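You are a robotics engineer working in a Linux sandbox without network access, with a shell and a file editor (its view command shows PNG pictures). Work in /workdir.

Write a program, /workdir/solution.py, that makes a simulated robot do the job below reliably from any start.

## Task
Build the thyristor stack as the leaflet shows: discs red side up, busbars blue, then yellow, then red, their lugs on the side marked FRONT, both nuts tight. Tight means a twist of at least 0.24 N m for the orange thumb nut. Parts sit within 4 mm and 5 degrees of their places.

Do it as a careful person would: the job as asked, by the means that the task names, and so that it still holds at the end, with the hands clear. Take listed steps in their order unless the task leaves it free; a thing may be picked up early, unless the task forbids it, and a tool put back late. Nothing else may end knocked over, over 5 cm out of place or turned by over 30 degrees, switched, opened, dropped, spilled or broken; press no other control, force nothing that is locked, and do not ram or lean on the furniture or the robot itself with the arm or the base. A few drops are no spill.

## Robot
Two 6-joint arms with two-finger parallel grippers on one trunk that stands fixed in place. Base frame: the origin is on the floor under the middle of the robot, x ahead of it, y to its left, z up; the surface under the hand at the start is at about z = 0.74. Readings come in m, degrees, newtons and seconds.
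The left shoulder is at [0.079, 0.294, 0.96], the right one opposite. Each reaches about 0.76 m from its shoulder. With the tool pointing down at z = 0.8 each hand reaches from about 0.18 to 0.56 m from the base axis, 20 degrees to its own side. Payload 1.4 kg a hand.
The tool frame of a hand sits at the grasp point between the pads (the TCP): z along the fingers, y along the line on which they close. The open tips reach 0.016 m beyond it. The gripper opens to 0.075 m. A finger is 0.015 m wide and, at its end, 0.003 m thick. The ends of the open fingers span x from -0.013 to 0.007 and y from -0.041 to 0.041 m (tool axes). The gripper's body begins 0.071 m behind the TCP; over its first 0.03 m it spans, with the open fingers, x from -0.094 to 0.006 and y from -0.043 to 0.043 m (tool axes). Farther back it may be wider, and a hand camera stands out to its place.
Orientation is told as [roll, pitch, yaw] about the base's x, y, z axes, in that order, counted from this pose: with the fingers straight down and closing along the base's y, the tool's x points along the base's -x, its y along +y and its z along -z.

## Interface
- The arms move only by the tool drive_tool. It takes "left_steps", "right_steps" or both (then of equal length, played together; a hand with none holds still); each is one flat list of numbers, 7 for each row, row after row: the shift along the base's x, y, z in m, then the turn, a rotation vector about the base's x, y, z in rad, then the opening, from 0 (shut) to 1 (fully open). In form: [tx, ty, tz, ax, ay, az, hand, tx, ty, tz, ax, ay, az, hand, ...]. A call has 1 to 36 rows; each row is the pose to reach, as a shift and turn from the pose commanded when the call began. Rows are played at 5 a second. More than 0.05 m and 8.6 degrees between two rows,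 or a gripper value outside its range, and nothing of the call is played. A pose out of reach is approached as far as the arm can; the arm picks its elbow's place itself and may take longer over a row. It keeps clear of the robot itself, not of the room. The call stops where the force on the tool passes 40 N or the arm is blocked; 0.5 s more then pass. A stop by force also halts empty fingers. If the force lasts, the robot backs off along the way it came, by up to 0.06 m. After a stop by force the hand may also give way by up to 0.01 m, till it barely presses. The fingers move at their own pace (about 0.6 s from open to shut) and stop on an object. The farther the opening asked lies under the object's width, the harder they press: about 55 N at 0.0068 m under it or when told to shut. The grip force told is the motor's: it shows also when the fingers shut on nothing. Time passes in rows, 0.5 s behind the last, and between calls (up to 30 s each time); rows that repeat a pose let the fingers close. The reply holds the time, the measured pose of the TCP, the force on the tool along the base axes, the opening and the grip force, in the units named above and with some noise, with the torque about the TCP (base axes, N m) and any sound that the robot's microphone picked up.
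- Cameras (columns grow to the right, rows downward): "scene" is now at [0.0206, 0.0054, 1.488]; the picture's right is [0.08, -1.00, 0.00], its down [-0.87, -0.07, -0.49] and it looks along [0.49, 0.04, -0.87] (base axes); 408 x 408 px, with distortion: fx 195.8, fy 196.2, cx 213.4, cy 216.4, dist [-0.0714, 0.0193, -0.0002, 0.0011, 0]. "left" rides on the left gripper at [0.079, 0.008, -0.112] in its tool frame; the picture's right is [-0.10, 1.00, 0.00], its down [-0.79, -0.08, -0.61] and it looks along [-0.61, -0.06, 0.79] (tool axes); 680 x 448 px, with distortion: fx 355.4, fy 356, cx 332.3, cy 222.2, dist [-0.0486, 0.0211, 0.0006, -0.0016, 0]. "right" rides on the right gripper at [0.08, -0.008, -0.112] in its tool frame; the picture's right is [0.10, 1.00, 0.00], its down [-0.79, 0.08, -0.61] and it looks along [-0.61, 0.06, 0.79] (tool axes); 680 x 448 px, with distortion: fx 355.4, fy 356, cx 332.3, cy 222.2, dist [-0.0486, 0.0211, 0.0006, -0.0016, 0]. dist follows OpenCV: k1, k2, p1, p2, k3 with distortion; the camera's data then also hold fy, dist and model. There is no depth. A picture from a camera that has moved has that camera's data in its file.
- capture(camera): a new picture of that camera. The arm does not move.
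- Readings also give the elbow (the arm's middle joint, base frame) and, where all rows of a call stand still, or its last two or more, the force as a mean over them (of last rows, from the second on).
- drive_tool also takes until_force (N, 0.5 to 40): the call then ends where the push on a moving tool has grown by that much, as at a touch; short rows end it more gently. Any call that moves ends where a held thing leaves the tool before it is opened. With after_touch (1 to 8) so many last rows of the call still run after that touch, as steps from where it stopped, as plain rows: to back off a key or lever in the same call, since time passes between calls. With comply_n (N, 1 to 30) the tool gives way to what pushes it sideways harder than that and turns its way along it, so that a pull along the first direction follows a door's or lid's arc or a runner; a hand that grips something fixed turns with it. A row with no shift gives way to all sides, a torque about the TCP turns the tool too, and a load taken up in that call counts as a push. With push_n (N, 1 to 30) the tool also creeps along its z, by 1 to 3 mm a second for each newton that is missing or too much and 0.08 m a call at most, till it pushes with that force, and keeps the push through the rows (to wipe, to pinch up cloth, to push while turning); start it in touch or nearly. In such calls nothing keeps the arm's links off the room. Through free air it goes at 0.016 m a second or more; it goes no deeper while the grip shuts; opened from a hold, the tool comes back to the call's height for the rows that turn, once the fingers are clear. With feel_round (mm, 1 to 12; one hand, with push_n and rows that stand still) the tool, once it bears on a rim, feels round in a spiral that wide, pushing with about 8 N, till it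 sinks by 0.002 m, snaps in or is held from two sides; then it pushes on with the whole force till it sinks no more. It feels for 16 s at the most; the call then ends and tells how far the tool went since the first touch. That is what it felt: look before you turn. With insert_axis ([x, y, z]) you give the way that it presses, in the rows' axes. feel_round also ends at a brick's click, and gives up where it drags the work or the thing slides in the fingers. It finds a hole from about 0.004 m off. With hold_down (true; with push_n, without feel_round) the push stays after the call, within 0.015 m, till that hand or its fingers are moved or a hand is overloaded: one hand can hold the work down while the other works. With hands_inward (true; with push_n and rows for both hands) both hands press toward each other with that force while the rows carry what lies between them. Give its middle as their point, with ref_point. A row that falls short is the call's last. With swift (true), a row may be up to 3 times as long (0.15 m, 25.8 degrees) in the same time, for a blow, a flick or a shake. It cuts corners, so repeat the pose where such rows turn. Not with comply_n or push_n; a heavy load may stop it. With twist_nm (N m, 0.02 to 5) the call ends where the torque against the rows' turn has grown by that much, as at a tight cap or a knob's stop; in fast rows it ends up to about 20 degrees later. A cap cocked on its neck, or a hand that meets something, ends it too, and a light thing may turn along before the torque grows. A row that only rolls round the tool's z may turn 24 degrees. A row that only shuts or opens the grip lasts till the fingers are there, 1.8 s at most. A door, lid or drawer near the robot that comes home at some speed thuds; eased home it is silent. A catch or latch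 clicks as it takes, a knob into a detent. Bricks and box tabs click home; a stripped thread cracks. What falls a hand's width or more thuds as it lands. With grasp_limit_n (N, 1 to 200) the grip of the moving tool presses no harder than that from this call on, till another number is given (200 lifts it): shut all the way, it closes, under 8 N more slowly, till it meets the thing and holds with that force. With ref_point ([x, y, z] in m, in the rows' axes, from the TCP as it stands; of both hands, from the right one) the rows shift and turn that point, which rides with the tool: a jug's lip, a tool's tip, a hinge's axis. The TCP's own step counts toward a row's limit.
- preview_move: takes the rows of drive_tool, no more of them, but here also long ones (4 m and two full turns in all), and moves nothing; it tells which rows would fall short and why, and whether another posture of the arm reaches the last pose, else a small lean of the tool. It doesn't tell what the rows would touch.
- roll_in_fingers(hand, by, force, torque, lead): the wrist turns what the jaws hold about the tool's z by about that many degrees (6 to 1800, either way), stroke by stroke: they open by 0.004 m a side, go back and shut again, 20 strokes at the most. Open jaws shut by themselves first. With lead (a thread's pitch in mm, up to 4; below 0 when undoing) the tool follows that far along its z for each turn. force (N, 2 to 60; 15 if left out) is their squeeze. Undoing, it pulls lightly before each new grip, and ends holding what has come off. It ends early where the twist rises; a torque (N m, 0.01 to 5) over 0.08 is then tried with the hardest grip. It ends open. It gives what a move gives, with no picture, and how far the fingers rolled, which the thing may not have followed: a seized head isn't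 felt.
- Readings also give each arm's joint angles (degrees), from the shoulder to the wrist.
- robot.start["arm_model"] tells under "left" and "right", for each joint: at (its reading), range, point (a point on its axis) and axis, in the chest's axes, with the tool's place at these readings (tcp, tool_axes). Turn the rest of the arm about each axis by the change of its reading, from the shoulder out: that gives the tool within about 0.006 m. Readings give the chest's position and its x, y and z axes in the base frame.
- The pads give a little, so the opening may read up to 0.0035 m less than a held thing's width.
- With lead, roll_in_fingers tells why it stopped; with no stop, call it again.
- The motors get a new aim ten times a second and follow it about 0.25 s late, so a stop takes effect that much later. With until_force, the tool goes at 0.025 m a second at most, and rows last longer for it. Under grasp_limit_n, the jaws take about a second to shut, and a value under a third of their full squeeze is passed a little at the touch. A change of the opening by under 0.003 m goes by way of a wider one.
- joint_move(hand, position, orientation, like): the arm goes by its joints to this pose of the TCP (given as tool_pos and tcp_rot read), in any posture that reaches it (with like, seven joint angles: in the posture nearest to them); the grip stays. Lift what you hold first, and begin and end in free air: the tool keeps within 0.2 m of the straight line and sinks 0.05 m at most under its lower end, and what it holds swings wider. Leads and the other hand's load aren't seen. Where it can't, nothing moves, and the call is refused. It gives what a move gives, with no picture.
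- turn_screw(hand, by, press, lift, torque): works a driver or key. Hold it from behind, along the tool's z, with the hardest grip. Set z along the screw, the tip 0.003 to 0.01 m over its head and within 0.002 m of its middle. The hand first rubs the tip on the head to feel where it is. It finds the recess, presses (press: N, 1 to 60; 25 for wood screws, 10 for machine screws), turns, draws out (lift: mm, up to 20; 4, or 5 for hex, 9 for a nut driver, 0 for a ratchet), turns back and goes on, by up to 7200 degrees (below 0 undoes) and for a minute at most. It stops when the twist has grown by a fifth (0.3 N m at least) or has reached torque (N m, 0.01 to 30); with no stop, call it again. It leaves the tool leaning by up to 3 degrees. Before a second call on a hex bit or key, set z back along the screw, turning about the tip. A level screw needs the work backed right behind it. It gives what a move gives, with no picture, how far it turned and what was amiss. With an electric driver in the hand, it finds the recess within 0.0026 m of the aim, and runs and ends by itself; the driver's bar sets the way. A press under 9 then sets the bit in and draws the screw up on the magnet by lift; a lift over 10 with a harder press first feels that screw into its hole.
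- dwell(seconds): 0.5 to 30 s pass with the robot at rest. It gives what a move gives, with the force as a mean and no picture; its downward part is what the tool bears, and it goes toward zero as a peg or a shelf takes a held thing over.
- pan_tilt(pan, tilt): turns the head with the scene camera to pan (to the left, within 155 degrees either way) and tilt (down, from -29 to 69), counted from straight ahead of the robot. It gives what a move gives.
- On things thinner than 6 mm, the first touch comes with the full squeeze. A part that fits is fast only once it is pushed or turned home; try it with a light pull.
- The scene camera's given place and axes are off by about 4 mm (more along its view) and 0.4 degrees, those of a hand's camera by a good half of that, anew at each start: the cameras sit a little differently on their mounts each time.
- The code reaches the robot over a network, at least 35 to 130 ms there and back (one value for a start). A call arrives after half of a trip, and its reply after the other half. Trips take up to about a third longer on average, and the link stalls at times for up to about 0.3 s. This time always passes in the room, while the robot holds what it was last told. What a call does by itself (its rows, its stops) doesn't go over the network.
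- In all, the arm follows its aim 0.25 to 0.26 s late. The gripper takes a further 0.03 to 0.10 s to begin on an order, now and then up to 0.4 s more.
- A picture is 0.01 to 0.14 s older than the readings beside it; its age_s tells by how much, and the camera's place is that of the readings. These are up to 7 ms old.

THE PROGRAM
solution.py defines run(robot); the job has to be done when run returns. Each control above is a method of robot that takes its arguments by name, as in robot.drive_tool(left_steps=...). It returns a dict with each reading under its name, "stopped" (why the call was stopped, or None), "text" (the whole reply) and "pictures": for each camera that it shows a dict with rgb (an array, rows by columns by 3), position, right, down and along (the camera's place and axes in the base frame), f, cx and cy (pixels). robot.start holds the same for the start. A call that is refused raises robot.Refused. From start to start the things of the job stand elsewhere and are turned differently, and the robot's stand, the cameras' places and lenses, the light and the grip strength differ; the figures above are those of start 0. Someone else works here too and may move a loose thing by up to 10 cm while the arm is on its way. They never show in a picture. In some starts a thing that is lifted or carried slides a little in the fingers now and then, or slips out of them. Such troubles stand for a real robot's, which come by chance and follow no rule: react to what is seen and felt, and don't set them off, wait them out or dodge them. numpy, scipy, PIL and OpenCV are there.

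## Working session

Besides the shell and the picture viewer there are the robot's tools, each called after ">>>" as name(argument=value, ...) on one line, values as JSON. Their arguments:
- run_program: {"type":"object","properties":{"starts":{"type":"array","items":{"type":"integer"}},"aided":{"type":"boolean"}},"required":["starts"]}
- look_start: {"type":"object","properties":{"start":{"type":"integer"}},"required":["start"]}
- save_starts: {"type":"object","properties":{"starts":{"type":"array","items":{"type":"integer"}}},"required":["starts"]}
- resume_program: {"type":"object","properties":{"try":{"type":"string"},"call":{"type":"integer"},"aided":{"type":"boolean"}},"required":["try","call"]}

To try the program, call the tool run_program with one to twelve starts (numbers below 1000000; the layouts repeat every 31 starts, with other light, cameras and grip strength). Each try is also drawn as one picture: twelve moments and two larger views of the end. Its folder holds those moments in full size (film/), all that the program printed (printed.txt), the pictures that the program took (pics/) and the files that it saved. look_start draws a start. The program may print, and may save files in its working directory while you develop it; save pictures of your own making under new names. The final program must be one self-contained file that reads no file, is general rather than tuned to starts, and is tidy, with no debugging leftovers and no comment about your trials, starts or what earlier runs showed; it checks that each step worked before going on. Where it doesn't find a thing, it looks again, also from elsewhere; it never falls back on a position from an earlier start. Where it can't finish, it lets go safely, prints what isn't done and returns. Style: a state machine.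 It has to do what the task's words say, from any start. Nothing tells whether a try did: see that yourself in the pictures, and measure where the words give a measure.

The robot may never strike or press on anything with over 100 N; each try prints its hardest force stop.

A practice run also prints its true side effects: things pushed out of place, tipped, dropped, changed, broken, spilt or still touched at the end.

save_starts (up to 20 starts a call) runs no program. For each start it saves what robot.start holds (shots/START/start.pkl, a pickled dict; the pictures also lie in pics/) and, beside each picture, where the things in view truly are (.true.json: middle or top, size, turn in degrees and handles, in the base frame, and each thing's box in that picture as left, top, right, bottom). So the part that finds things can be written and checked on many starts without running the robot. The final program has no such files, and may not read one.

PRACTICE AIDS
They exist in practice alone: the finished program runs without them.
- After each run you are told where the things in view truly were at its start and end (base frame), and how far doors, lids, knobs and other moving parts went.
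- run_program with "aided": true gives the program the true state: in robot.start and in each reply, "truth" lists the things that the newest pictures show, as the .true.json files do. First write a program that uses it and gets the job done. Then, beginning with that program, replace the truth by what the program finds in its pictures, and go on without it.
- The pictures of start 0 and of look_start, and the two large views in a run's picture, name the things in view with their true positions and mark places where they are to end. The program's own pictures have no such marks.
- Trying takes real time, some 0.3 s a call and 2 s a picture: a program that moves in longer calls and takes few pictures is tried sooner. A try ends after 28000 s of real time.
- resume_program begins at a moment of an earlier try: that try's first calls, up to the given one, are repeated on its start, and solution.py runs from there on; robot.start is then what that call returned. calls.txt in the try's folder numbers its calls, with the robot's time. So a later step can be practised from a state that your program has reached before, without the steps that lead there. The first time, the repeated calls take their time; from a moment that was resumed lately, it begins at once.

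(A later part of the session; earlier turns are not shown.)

>>> run_program(starts=[24,25,26,27,28], aided=false)

```text
start 24: the program ran to its end; ended at 1284 s after 804 calls; force stops 0; side effects: none; picture: runs/024_start24/film.png
truly, at the start (base frame, m): brown insulator middle [0.528, 0.094, 0.749], turned -12.0 degrees; blue-tipped busbar middle [0.289, -0.04, 0.762], turned -132.0 degrees; cooling block middle [0.507, 0.226, 0.752], turned -133.0 degrees; disc thyristor middle [0.447, 0.133, 0.75], turned -123.0 degrees; yellow-tipped busbar middle [0.363, -0.108, 0.762], turned -132.0 degrees; cooling block middle [0.615, 0.191, 0.752], turned 52.0 degrees; disc thyristor middle [0.375, 0.03, 0.75], turned -148.0 degrees; red-tipped busbar middle [0.507, -0.201, 0.761], turned 142.0 degrees; cooling block middle [0.651, 0.101, 0.752], turned -137.0 degrees; brown insulator middle [0.465, 0.049, 0.749], turned 51.0 degrees; clamp bar middle [0.727, -0.016, 0.745], turned -85.0 degrees; orange thumb nut middle [0.646, -0.056, 0.75], turned -118.0 degrees; orange thumb nut middle [0.63, -0.127, 0.75], turned -137.0 degrees; stack foot middle [0.544, -0.021, 0.834], turned -135.0 degrees; busbar rest middle [0.376, -0.12, 0.745], turned -132.0 degrees
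truly, at the end (base frame, m): brown insulator middle [0.545, -0.019, 0.898], turned 33.0 degrees; blue-tipped busbar middle [0.532, -0.01, 0.786], turned -135.0 degrees; cooling block middle [0.544, -0.019, 0.834], turned -135.0 degrees; yellow-tipped busbar middle [0.532, -0.008, 0.83], turned -135.0 degrees; cooling block middle [0.545, -0.019, 0.789], turned 45.0 degrees; red-tipped busbar middle [0.532, -0.007, 0.875], turned -135.0 degrees; cooling block middle [0.545, -0.02, 0.879], turned -135.0 degrees; clamp bar middle [0.543, -0.021, 0.911], turned 45.0 degrees; orange thumb nut middle [0.574, 0.009, 0.927], turned -134.0 degrees; orange thumb nut middle [0.796, -0.019, 0.75], turned 19.0 degrees; busbar rest middle [0.376, -0.12, 0.745], turned -132.0 degrees
truly, parts that move: printer power switch slides from 0 (shut) to 10 (open) mm: 0 at the start, 0 to 0 on the way, 0 at the end
Trouble: the right arm does not reach that far.
Trouble: the right arm does not reach that far.
Trouble: the right arm does not reach that far.
Trouble: the clamp bar slipped out.
Trouble: the nut is not on its rod.
Trouble: no way was found to bring the thumb nut to the stack.
Trouble: no way was found to bring the thumb nut to the stack.
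Trouble: no way was found to bring the thumb nut to the stack.
Trouble: no way was found to bring the thumb nut to the stack.
Trouble: no way was found to bring the thumb nut to the stack.
Trouble: no way was found to bring the thumb nut to the stack.
Trouble: no way was found to bring the thumb nut to the stack.
Trouble: no way was found to bring the thumb nut to the stack.
Trouble: no way was found to bring the thumb nut to the stack.
Trouble: no way was found to bring the thumb nut to the stack.
Trouble: no way was found to bring the thumb nut to the stack.
Trouble: no way was found to bring the thumb nut to the stack.
Trouble: no way was found to bring the thumb nut to the stack.
Not done. Not on the stack: thumb nut. Nuts not tight: 1.

start 25: the program ran to its end; ended at 1305 s after 799 calls; force stops 0; side effects: none; picture: runs/024_start25/film.png
truly, at the start (base frame, m): brown insulator middle [0.531, 0.018, 0.749], turned 6.0 degrees; blue-tipped busbar middle [0.343, -0.163, 0.762], turned -132.0 degrees; cooling block middle [0.561, 0.187, 0.752], turned -164.0 degrees; disc thyristor middle [0.453, 0.083, 0.75], turned 93.0 degrees; yellow-tipped busbar middle [0.418, -0.229, 0.762], turned -132.0 degrees; cooling block middle [0.618, 0.104, 0.752], turned -131.0 degrees; disc thyristor middle [0.353, -0.044, 0.75], turned 42.0 degrees; red-tipped busbar middle [0.493, -0.296, 0.762], turned -132.0 degrees; cooling block middle [0.658, 0.014, 0.752], turned -133.0 degrees; brown insulator middle [0.454, -0.039, 0.749], turned 101.0 degrees; clamp bar middle [0.755, -0.09, 0.745], turned -144.0 degrees; orange thumb nut middle [0.679, -0.153, 0.75], turned 45.0 degrees; orange thumb nut middle [0.568, -0.193, 0.75], turned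 -107.0 degrees; busbar rest middle [0.431, -0.241, 0.745], turned -132.0 degrees; stack foot middle [0.544, -0.092, 0.834], turned -135.0 degrees
truly, at the end (base frame, m): brown insulator middle [0.545, -0.092, 0.896], turned 68.0 degrees; blue-tipped busbar middle [0.533, -0.081, 0.785], turned -135.0 degrees; cooling block middle [0.545, -0.093, 0.788], turned -135.0 degrees; disc thyristor middle [0.546, -0.093, 0.807], turned 67.0 degrees; yellow-tipped busbar middle [0.534, -0.08, 0.829], turned -135.0 degrees; cooling block middle [0.545, -0.091, 0.833], turned -136.0 degrees; disc thyristor middle [0.545, -0.092, 0.852], turned 30.0 degrees; red-tipped busbar middle [0.532, -0.079, 0.874], turned -135.0 degrees; cooling block middle [0.545, -0.092, 0.877], turned -135.0 degrees; brown insulator middle [0.544, -0.092, 0.764], turned 111.0 degrees; clamp bar middle [0.545, -0.093, 0.91], turned -135.0 degrees; orange thumb nut middle [0.574, -0.062, 0.925], turned 85.0 degrees; orange thumb nut middle [0.515, -0.122, 0.924], turned 119.0 degrees; busbar rest middle [0.431, -0.241, 0.745], turned -132.0 degrees
Trouble: the yellow busbar slipped out.
Trouble: the cooling block slipped out.
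The stack is built, and both nuts are tight.

start 26: the program ran to its end; ended at 1014 s after 450 calls; force stops 0; side effects: none; picture: runs/024_start26/film.png
truly, at the start (base frame, m): brown insulator middle [0.54, 0.122, 0.749], turned -127.0 degrees; blue-tipped busbar middle [0.29, -0.032, 0.762], turned -131.0 degrees; cooling block middle [0.549, 0.247, 0.752], turned -129.0 degrees; disc thyristor middle [0.453, 0.156, 0.75], turned -120.0 degrees; yellow-tipped busbar middle [0.365, -0.099, 0.762], turned -131.0 degrees; cooling block middle [0.624, 0.179, 0.752], turned -144.0 degrees; disc thyristor middle [0.379, 0.049, 0.75], turned -167.0 degrees; red-tipped busbar middle [0.465, -0.181, 0.762], turned -143.0 degrees; cooling block middle [0.655, 0.088, 0.752], turned -139.0 degrees; brown insulator middle [0.494, 0.059, 0.749], turned 50.0 degrees; clamp bar middle [0.733, -0.066, 0.745], turned -121.0 degrees; orange thumb nut middle [0.669, -0.009, 0.75], turned -19.0 degrees; orange thumb nut middle [0.593, -0.112, 0.75], turned -128.0 degrees; busbar rest middle [0.378, -0.11, 0.745], turned -131.0 degrees; stack foot middle [0.544, -0.021, 0.834], turned -135.0 degrees
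truly, at the end (base frame, m): brown insulator middle [0.517, -0.064, 0.765], turned -149.0 degrees; blue-tipped busbar middle [0.501, -0.06, 0.786], turned -105.0 degrees; cooling block middle [0.518, -0.064, 0.834], turned -105.0 degrees; disc thyristor middle [0.518, -0.063, 0.809], turned -97.0 degrees; yellow-tipped busbar middle [0.501, -0.059, 0.831], turned -105.0 degrees; cooling block middle [0.518, -0.063, 0.789], turned -106.0 degrees; disc thyristor middle [0.518, -0.065, 0.854], turned -160.0 degrees; red-tipped busbar middle [0.501, -0.06, 0.876], turned -105.0 degrees; cooling block middle [0.519, -0.063, 0.879], turned -105.0 degrees; clamp bar middle [0.733, -0.066, 0.745], turned -121.0 degrees; orange thumb nut middle [0.669, -0.009, 0.75], turned -19.0 degrees; orange thumb nut middle [0.593, -0.112, 0.75], turned -128.0 degrees; busbar rest middle [0.374, -0.116, 0.745], turned -135.0 degrees
truly, parts that move: printer power switch slides from 0 (shut) to 10 (open) mm: 0 at the start, 0 to 0 on the way, 0 at the end
Trouble: the right arm does not reach that far.
Trouble: the right arm does not reach that far.
Trouble: no way was found to bring the insulator to the stack.
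Trouble: no way was found to bring the insulator to the stack.
Trouble: no way was found to bring the insulator to the stack.
Trouble: no way was found to bring the insulator to the stack.
Trouble: no way was found to bring the insulator to the stack.
Trouble: no way was found to bring the insulator to the stack.
Trouble: no way was found to bring the insulator to the stack.
Trouble: no way was found to bring the insulator to the stack.
Trouble: no way was found to bring the insulator to the stack.
Trouble: no way was found to bring the insulator to the stack.
Trouble: no way was found to bring the insulator to the stack.
Trouble: no way was found to bring the insulator to the stack.
Trouble: no way was found to bring the insulator to the stack.
Not done. Not on the stack: insulator, clamp bar, thumb nut, thumb nut. Nuts not tight: 2.

start 27: the program ran to its end; ended at 1215 s after 731 calls; force stops 0; side effects: none; picture: runs/024_start27/film.png
truly, at the start (base frame, m): brown insulator middle [0.43, 0.0, 0.749], turned -133.0 degrees; blue-tipped busbar middle [0.231, -0.107, 0.756], turned 119.0 degrees; cooling block middle [0.465, 0.17, 0.752], turned 62.0 degrees; disc thyristor middle [0.396, 0.066, 0.75], turned -148.0 degrees; yellow-tipped busbar middle [0.31, -0.182, 0.762], turned -134.0 degrees; cooling block middle [0.544, 0.096, 0.752], turned -142.0 degrees; disc thyristor middle [0.295, -0.02, 0.75], turned -144.0 degrees; red-tipped busbar middle [0.381, -0.252, 0.762], turned -134.0 degrees; cooling block middle [0.596, 0.021, 0.752], turned -145.0 degrees; brown insulator middle [0.353, -0.085, 0.749], turned -105.0 degrees; clamp bar middle [0.653, -0.071, 0.745], turned -137.0 degrees; orange thumb nut middle [0.563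, -0.129, 0.75], turned -109.0 degrees; orange thumb nut middle [0.48, -0.219, 0.75], turned 21.0 degrees; busbar rest middle [0.322, -0.195, 0.745], turned -134.0 degrees; stack foot middle [0.474, -0.092, 0.834], turned -135.0 degrees; leaflet middle [0.706, -0.28, 0.873], turned -146.0 degrees
truly, at the end (base frame, m): brown insulator middle [0.475, -0.091, 0.896], turned -46.0 degrees; blue-tipped busbar middle [0.462, -0.081, 0.785], turned -135.0 degrees; cooling block middle [0.474, -0.091, 0.833], turned 45.0 degrees; disc thyristor middle [0.475, -0.091, 0.808], turned -176.0 degrees; yellow-tipped busbar middle [0.461, -0.081, 0.829], turned -135.0 degrees; cooling block middle [0.475, -0.092, 0.788], turned -135.0 degrees; disc thyristor middle [0.474, -0.092, 0.852], turned -173.0 degrees; red-tipped busbar middle [0.461, -0.079, 0.874], turned -135.0 degrees; cooling block middle [0.475, -0.092, 0.878], turned -135.0 degrees; clamp bar middle [0.475, -0.092, 0.91], turned -135.0 degrees; orange thumb nut middle [0.444, -0.122, 0.925], turned -152.0 degrees; orange thumb nut middle [0.503, -0.062, 0.925], turned 97.0 degrees; busbar rest middle [0.322, -0.195, 0.745], turned -134.0 degrees; stack foot middle [0.474, -0.092, 0.834], turned -135.0 degrees
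The stack is built, and both nuts are tight.

start 28: the program ran to its end; ended at 1290 s after 760 calls; force stops 0; side effects: none; picture: runs/024_start28/film.png
truly, at the start (base frame, m): brown insulator middle [0.451, 0.038, 0.749], turned -149.0 degrees; blue-tipped busbar middle [0.277, -0.067, 0.76], turned -109.0 degrees; cooling block middle [0.515, 0.182, 0.752], turned -137.0 degrees; disc thyristor middle [0.389, 0.112, 0.75], turned -133.0 degrees; yellow-tipped busbar middle [0.361, -0.162, 0.762], turned 78.0 degrees; cooling block middle [0.562, 0.113, 0.752], turned -135.0 degrees; disc thyristor middle [0.34, 0.042, 0.75], turned 146.0 degrees; red-tipped busbar middle [0.437, -0.269, 0.762], turned 14.0 degrees; cooling block middle [0.654, 0.068, 0.752], turned -133.0 degrees; brown insulator middle [0.407, -0.025, 0.749], turned -144.0 degrees; clamp bar middle [0.714, -0.029, 0.745], turned -108.0 degrees; orange thumb nut middle [0.606, -0.082, 0.75], turned -110.0 degrees; orange thumb nut middle [0.522, -0.18, 0.75], turned -108.0 degrees; busbar rest middle [0.37, -0.16, 0.745], turned -135.0 degrees; stack foot middle [0.509, -0.056, 0.834], turned -135.0 degrees; leaflet middle [0.697, -0.289, 0.873], turned -130.0 degrees
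truly, at the end (base frame, m): brown insulator middle [0.511, -0.056, 0.896], turned -103.0 degrees; blue-tipped busbar middle [0.497, -0.046, 0.785], turned -135.0 degrees; cooling block middle [0.51, -0.057, 0.832], turned -135.0 degrees; yellow-tipped busbar middle [0.497, -0.046, 0.829], turned -135.0 degrees; cooling block middle [0.509, -0.056, 0.788], turned -135.0 degrees; disc thyristor middle [0.51, -0.056, 0.852], turned 120.0 degrees; red-tipped busbar middle [0.497, -0.046, 0.874], turned -135.0 degrees; cooling block middle [0.511, -0.056, 0.877], turned -135.0 degrees; clamp bar middle [0.509, -0.057, 0.91], turned -135.0 degrees; orange thumb nut middle [0.479, -0.086, 0.924], turned 81.0 degrees; orange thumb nut middle [0.539, -0.027, 0.925], turned -50.0 degrees; busbar rest middle [0.37, -0.16, 0.745], turned -135.0 degrees
Trouble: the clamp bar slipped out.
The stack is built, and both nuts are tight.
```

```bash
cd /workdir; ls runs/024_start24 runs/024_start24/film; ls runs/024_start24/pics | wc -l; head -c 1500 runs/024_start24/calls.txt; wc -l runs/024_start2[46]/calls.txt
```

```text
runs/024_start24:
calls.txt
film
film.png
pics
printed.txt
solution.py

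runs/024_start24/film:
00_0s.png
01_34s.png
02_93s.png
03_146s.png
04_209s.png
05_298s.png
06_464s.png
07_648s.png
08_796s.png
09_932s.png
10_1148s.png
11_1284s.png
396
1 4.2 s drive_tool
2 5.6 s drive_tool
3 5.7 s capture
4 8.8 s drive_tool
5 8.9 s capture
6 14.3 s drive_tool
7 14.4 s capture
8 19.1 s drive_tool
9 22.6 s drive_tool
10 22.6 s capture
11 24.6 s drive_tool
12 27.7 s drive_tool
13 27.7 s capture
14 30.6 s drive_tool
15 34.3 s drive_tool
16 34.4 s capture
17 34.8 s capture
18 49.1 s drive_tool
19 52.7 s drive_tool
20 52.8 s capture
21 54.1 s drive_tool
22 55.5 s drive_tool
23 56.3 s drive_tool
24 57.8 s drive_tool
25 59.6 s drive_tool
26 59.6 s capture
27 65.3 s drive_tool
28 66.5 s drive_tool
29 67.9 s drive_tool
30 69.1 s drive_tool
31 70.1 s drive_tool
32 71.7 s drive_tool
33 71.8 s capture
34 81.2 s drive_tool
35 81.3 s capture
36 82.7 s drive_tool
37 84.1 s drive_tool
38 85.6 s drive_tool
39 87.3 s drive_tool
40 87.4 s capture
41 90.5 s drive_tool
42 93.1 s drive_tool
43 97.0 s drive_tool
44 97.1 s capture
45 97.7 s capture
46 98.0 s capture
47 100.2 s drive_tool
48 100.2 s capture
49 101.3 s dwell
50 101.4 s capture
51 102.0 s capture
52 105.2 s drive_tool
53 107.1 s drive_tool
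54 107.1 s capture
55 111.6 s drive_tool
56 112.8 s drive_tool
57 114.6 s drive_tool
58 114.7 s capture
59 116.8 s drive_tool
60 117.9 s drive_tool
61 119.3 s drive_tool
62 120.5 s drive_tool
63 121.8 s drive_tool
64 123.4 s drive_tool
65 123.5 s capture
66 138.4 s drive_tool
67 141.8 s drive_tool
68 141.9 s capture
69 143.2 s drive_tool
70 143.9 s drive_tool
71 145.3 s drive_tool
72 146.1 s drive_tool
73 147.6 s drive_tool
74 149.4 s drive_tool
75   804 runs/024_start24/calls.txt
  450 runs/024_start26/calls.txt
 1254 total
```

View /workdir/runs/024_start24/film.png

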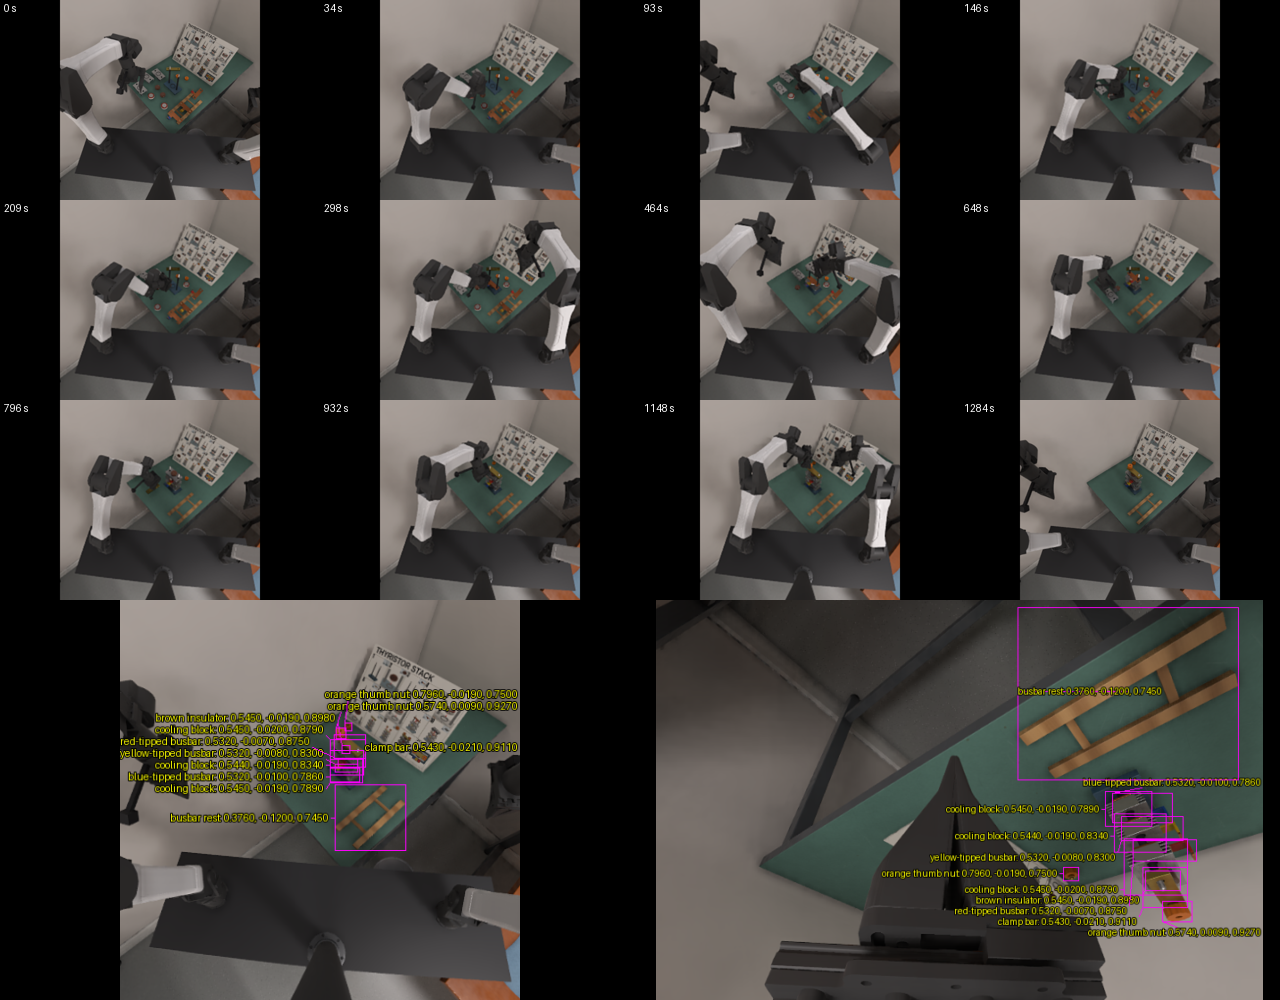

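View /workdir/runs/024_start26/film.png

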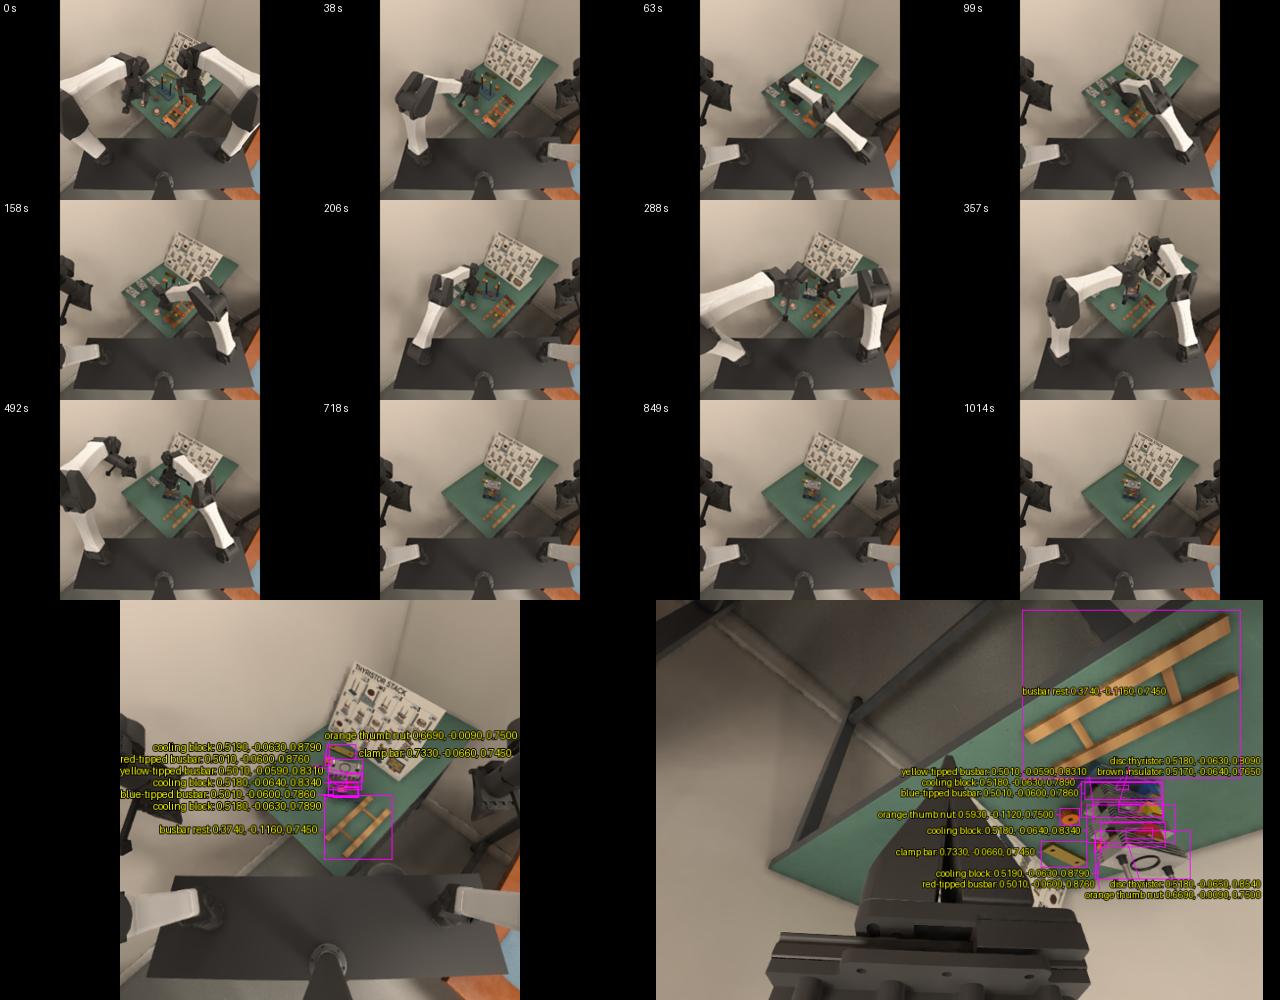

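```bash
cd /workdir; ls runs/024_start26/pics | head -20; ls runs/024_start26/pics | wc -l; cat dev/build.py | head -120; cat dev/mont.py
```

```text
000_left.json
000_left.png
000_right.json
000_right.png
000_scene.json
000_scene.png
004_scene.json
004_scene.png
006_left.json
006_left.png
009_left.json
009_left.png
013_right.json
013_right.png
016_right.json
016_right.png
020_left.json
020_left.png
024_left.json
024_left.png
248
import sys,glob
# build.py [KEY=value ...] [extra.py]
opt=dict(RESUME='None',STOP_AT='99',VERBOSE='0',MAX_TROUBLES='6');extra=[]
for a in sys.argv[1:]:
    if '=' in a: k,v=a.split('=',1);opt[k]=repr(glob.glob('/workdir/runs/%s*'%v)[0]) if k=='RESUME' else v
    else: extra.append(open(a).read())
src='\n\n'.join(open(f).read().strip('\n')+'\n' for f in sorted(glob.glob('/workdir/src/[a-y]_*.py')))
open('/workdir/solution.py','w').write(src+open('/workdir/dev/hooks.py').read()+open('/workdir/dev/dbg.py').read()+''.join('%s=%s\n'%kv for kv in opt.items())+'\n'.join(extra))
print(opt)
import sys,cv2,numpy as np,os
# mont.py out cols scale files...
out,cols,sc=sys.argv[1],int(sys.argv[2]),float(sys.argv[3])
ims=[]
for f in sys.argv[4:]:
    im=cv2.imread(f)
    if 'scene' not in f and 'film' not in f and 'dbg' not in f: im=im[::-1,::-1].copy()
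    im=cv2.resize(im,None,fx=sc,fy=sc,interpolation=cv2.INTER_CUBIC if sc>1 else cv2.INTER_AREA)
    cv2.putText(im,os.path.basename(f)[:-4],(5,15),0,.5,(0,255,255),1)
    ims.append(im)
H=max(i.shape[0] for i in ims);W=max(i.shape[1] for i in ims)
ims=[cv2.copyMakeBorder(i,0,H-i.shape[0],0,W-i.shape[1],0) for i in ims]
while len(ims)%cols: ims.append(ims[0]*0)
cv2.imwrite(out,np.vstack([np.hstack(ims[i:i+cols]) for i in range(0,len(ims),cols)]))
```

```bash
cd /workdir; sed -n 255,390p src/m_job.py
```

```text
            return self.finish
        if self.misfits >= 3 and self.stack[-1].shape.name in ('disc', 'insulator'):
            return self.review
        name = LEAFLET[len(self.stack) - 1]
        parts = [thing for thing in self.room.others(*self.stack) if thing.shape.name == name]
        if not parts:
            raise Trouble(f'the {name} is not found')
        self.eyes.moved = False
        self.move = self.best_move([part for part in parts if part.askew()])
        if self.move is None and not any(part.parent for part in parts):
            self.move = self.best_move([part for part in parts if not part.askew()])
        if self.move is None or self.detours > MOST_DETOURS:
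            raise Trouble(f'no way was found to bring the {name} to the stack')
        return self.haul if isinstance(self.move, Haul) else self.fetch

    def as_planned(self, arm, thing, tool):
        """Look from over a thing: it must be seen, and nothing may have been moved since the plan was made."""
        seen = thing in self.eyes.look(arm)
        if not seen and thing.parent is None and not thing.lost():
            self.room.lose(thing)
            raise Trouble(f'the {thing.shape.name} is not seen')
        return not thing.lost() and not self.eyes.moved and length(arm.aimed(), tool(HOVER)) < 1.2

    def haul(self):
        """Move a thing along the bench with the shut fingertips: hooked into one of its holes, or pushing its side."""
        _, thing, arm, twin, start, way, hooked = self.move
        press = PRESS * hooked

        def tool(height):
            return shift(z=height) @ thing.world() @ twin @ start

        self.make_way(arm, [tool(0), shift(*way) @ tool(0.1)])
        self.travel(arm, tool(HOVER), 0.0)
        if not self.as_planned(arm, thing, tool):
            return self.choose
        arm.settle(tool(12 * MM if hooked else HOVER), 2 * MM, tries=3)
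        self.eyes.look(arm)
        arm.settle(tool(7 * MM), 1.2 * MM)
        arm.load_point, down = PAD, tool(0)
        arm.follow([down], 0.15)
        arm.exert(-press * EZ)
        before = carry(arm.hand.world(), PAD)[0]
        arm.follow([shift(*way) @ down], 0.15, force=0.6 * (press + thing.shape.weight) * way / norm(way) - press * EZ)
        arm.aim = arm.hand.q
        arm.exert(0 * EZ)
        gone = (carry(arm.hand.world(), PAD)[0] - before) * [1, 1, 0]
        if hooked:
            place = trailed(thing.world() @ twin, gone) @ inv(twin)
        else:
            place = shift(*gone + 8 * MM * way / norm(way)) @ thing.world()
        self.belief.put(thing, place, thing.free(spread(8, 0.3, 0.3, 15)))
        arm.follow([self.planner.way_out(arm, arm.aimed(), 0.0)], 0.3)
        if not hooked:
            self.room.lose(thing)
        self.eyes.look(arm)
        self.detours += 1
        return self.choose

    def fetch(self):
        move = self.move
        arm, thing = move.arm, move.thing

        def tool(height):
            return raised(thing.world() @ move.grip, height)

        self.make_way(arm, [tool(0), tool(0.1), move.goal @ move.grip, shift(z=0.1) @ move.goal @ move.grip])
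        self.travel(arm, tool(HOVER), opened(move.width, TO_TAKE if thing.parent is None else TO_LEAVE))
        if not self.as_planned(arm, thing, tool):
            return self.choose
        surprise = length(arm.aimed(), tool(HOVER))
        arm.settle(tool(HOVER - 10 * MM), 2 * MM, tries=3)
        if surprise > 0.07:
            self.eyes.look(arm)
        arm.follow([tool(1.5 * MM)], 0.25)
        arm.settle(tool(0), 1.5 * MM, tries=3)
        arm.fingers(0.0)
        if not -5 * MM < arm.opening - move.width < 2.5 * MM:
            raise Trouble(f'the fingers missed the {thing.shape.name}')
        self.hold(move)
        self.raise_clear(arm)
        self.eyes.look(arm)
        return self.bring if move.final else self.set_aside

    def set_aside(self):
        """Put the held thing down on the bench, to be taken with another grip. If tilted, it falls flat by itself."""
        move = self.move
        arm, thing = move.arm, move.thing
        tool, lowest = move.goal @ move.grip, carry(move.goal, thing.shape.corners)[:, 2].min()
        droop = max(lowest - carry(tool @ thing.T, thing.shape.corners)[:, 2].min(), 0)
        self.make_way(arm, [tool, shift(z=0.1) @ tool])
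        self.travel(arm, shift(z=HOVER + droop) @ tool)
        arm.settle(shift(z=12 * MM + droop) @ tool, 3 * MM, tries=2)
        arm.follow([shift(z=-2 * MM) @ tool], 0.15)
        self.let_go(arm, move.goal, spread(3, 0.3, 0.3, 3))
        if move.hold is None:
            self.room.lose(thing)
        self.eyes.look(arm)
        self.detours += 1
        return self.choose

    def bring(self):
        """Carry the held part over its seat, with the other hand's camera watching."""
        move, (base, place, lift) = self.move, self.seat()
        arm, thing = move.arm, move.thing
        self.place = inv(base.world()) @ move.goal
        self.place[:2, 3] = place[:2, 3]
        if thing.shape.symmetry:
            self.place = place @ turn(2, np.pi * round(yaw_of(self.place) / np.pi))
        places = shift(z=np.array([lift, 0, lift / 2, lift + 0.04])) @ base.world() @ self.place
        points = np.vstack([*carry(places[[0, 0, 1]], thing.shape.clumps[::3, 0]),
                            carry(places[0], HOLES - 0.02 * EZ)])
        work = places @ inv(thing.T)
        self.make_way(arm, arm.hand.frames(np.linspace(arm.aim, arm.hand.joints(work[3])[0], 5))[:, 6])
        self.travel(arm, shift(z=APPROACH) @ work[0])
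        work = np.concatenate([work, [self.planner.way_out(arm, work[1], arm.opening)]])
        if thing.shape.name == NUT:
            turns = self.planner.stroke(arm, thing, places[1], move.grip)[0]
            work = np.concatenate([work, places[1] @ turns @ move.grip])
        self.watch(arm, points, work)
        return self.thread if thing.shape.name == NUT else self.lower

    def over_seat(self, height):
        return shift(z=height) @ self.seat()[0].world() @ self.place

    def marks(self):
        return HOLES if self.move.thing.shape.symmetry else HOLES * 0.3

    def short_of(self, height):
        """How far the held part hangs above a height over its seat."""
        return (carry(self.move.thing.world(), self.marks()) - carry(self.over_seat(height), self.marks()))[:, 2].max()

    def line_up(self):
        lift, arm, thing = self.seat()[2], self.move.arm, self.move.thing
        for height, tolerance in ((lift + 5 * MM, 2 * MM), (lift, 0.8 * MM)):
            seen = self.eyes.look_both(arm, thing)
            if not set(seen) & set(self.stack) or length(thing.world(), self.over_seat(height)) > 2:
```

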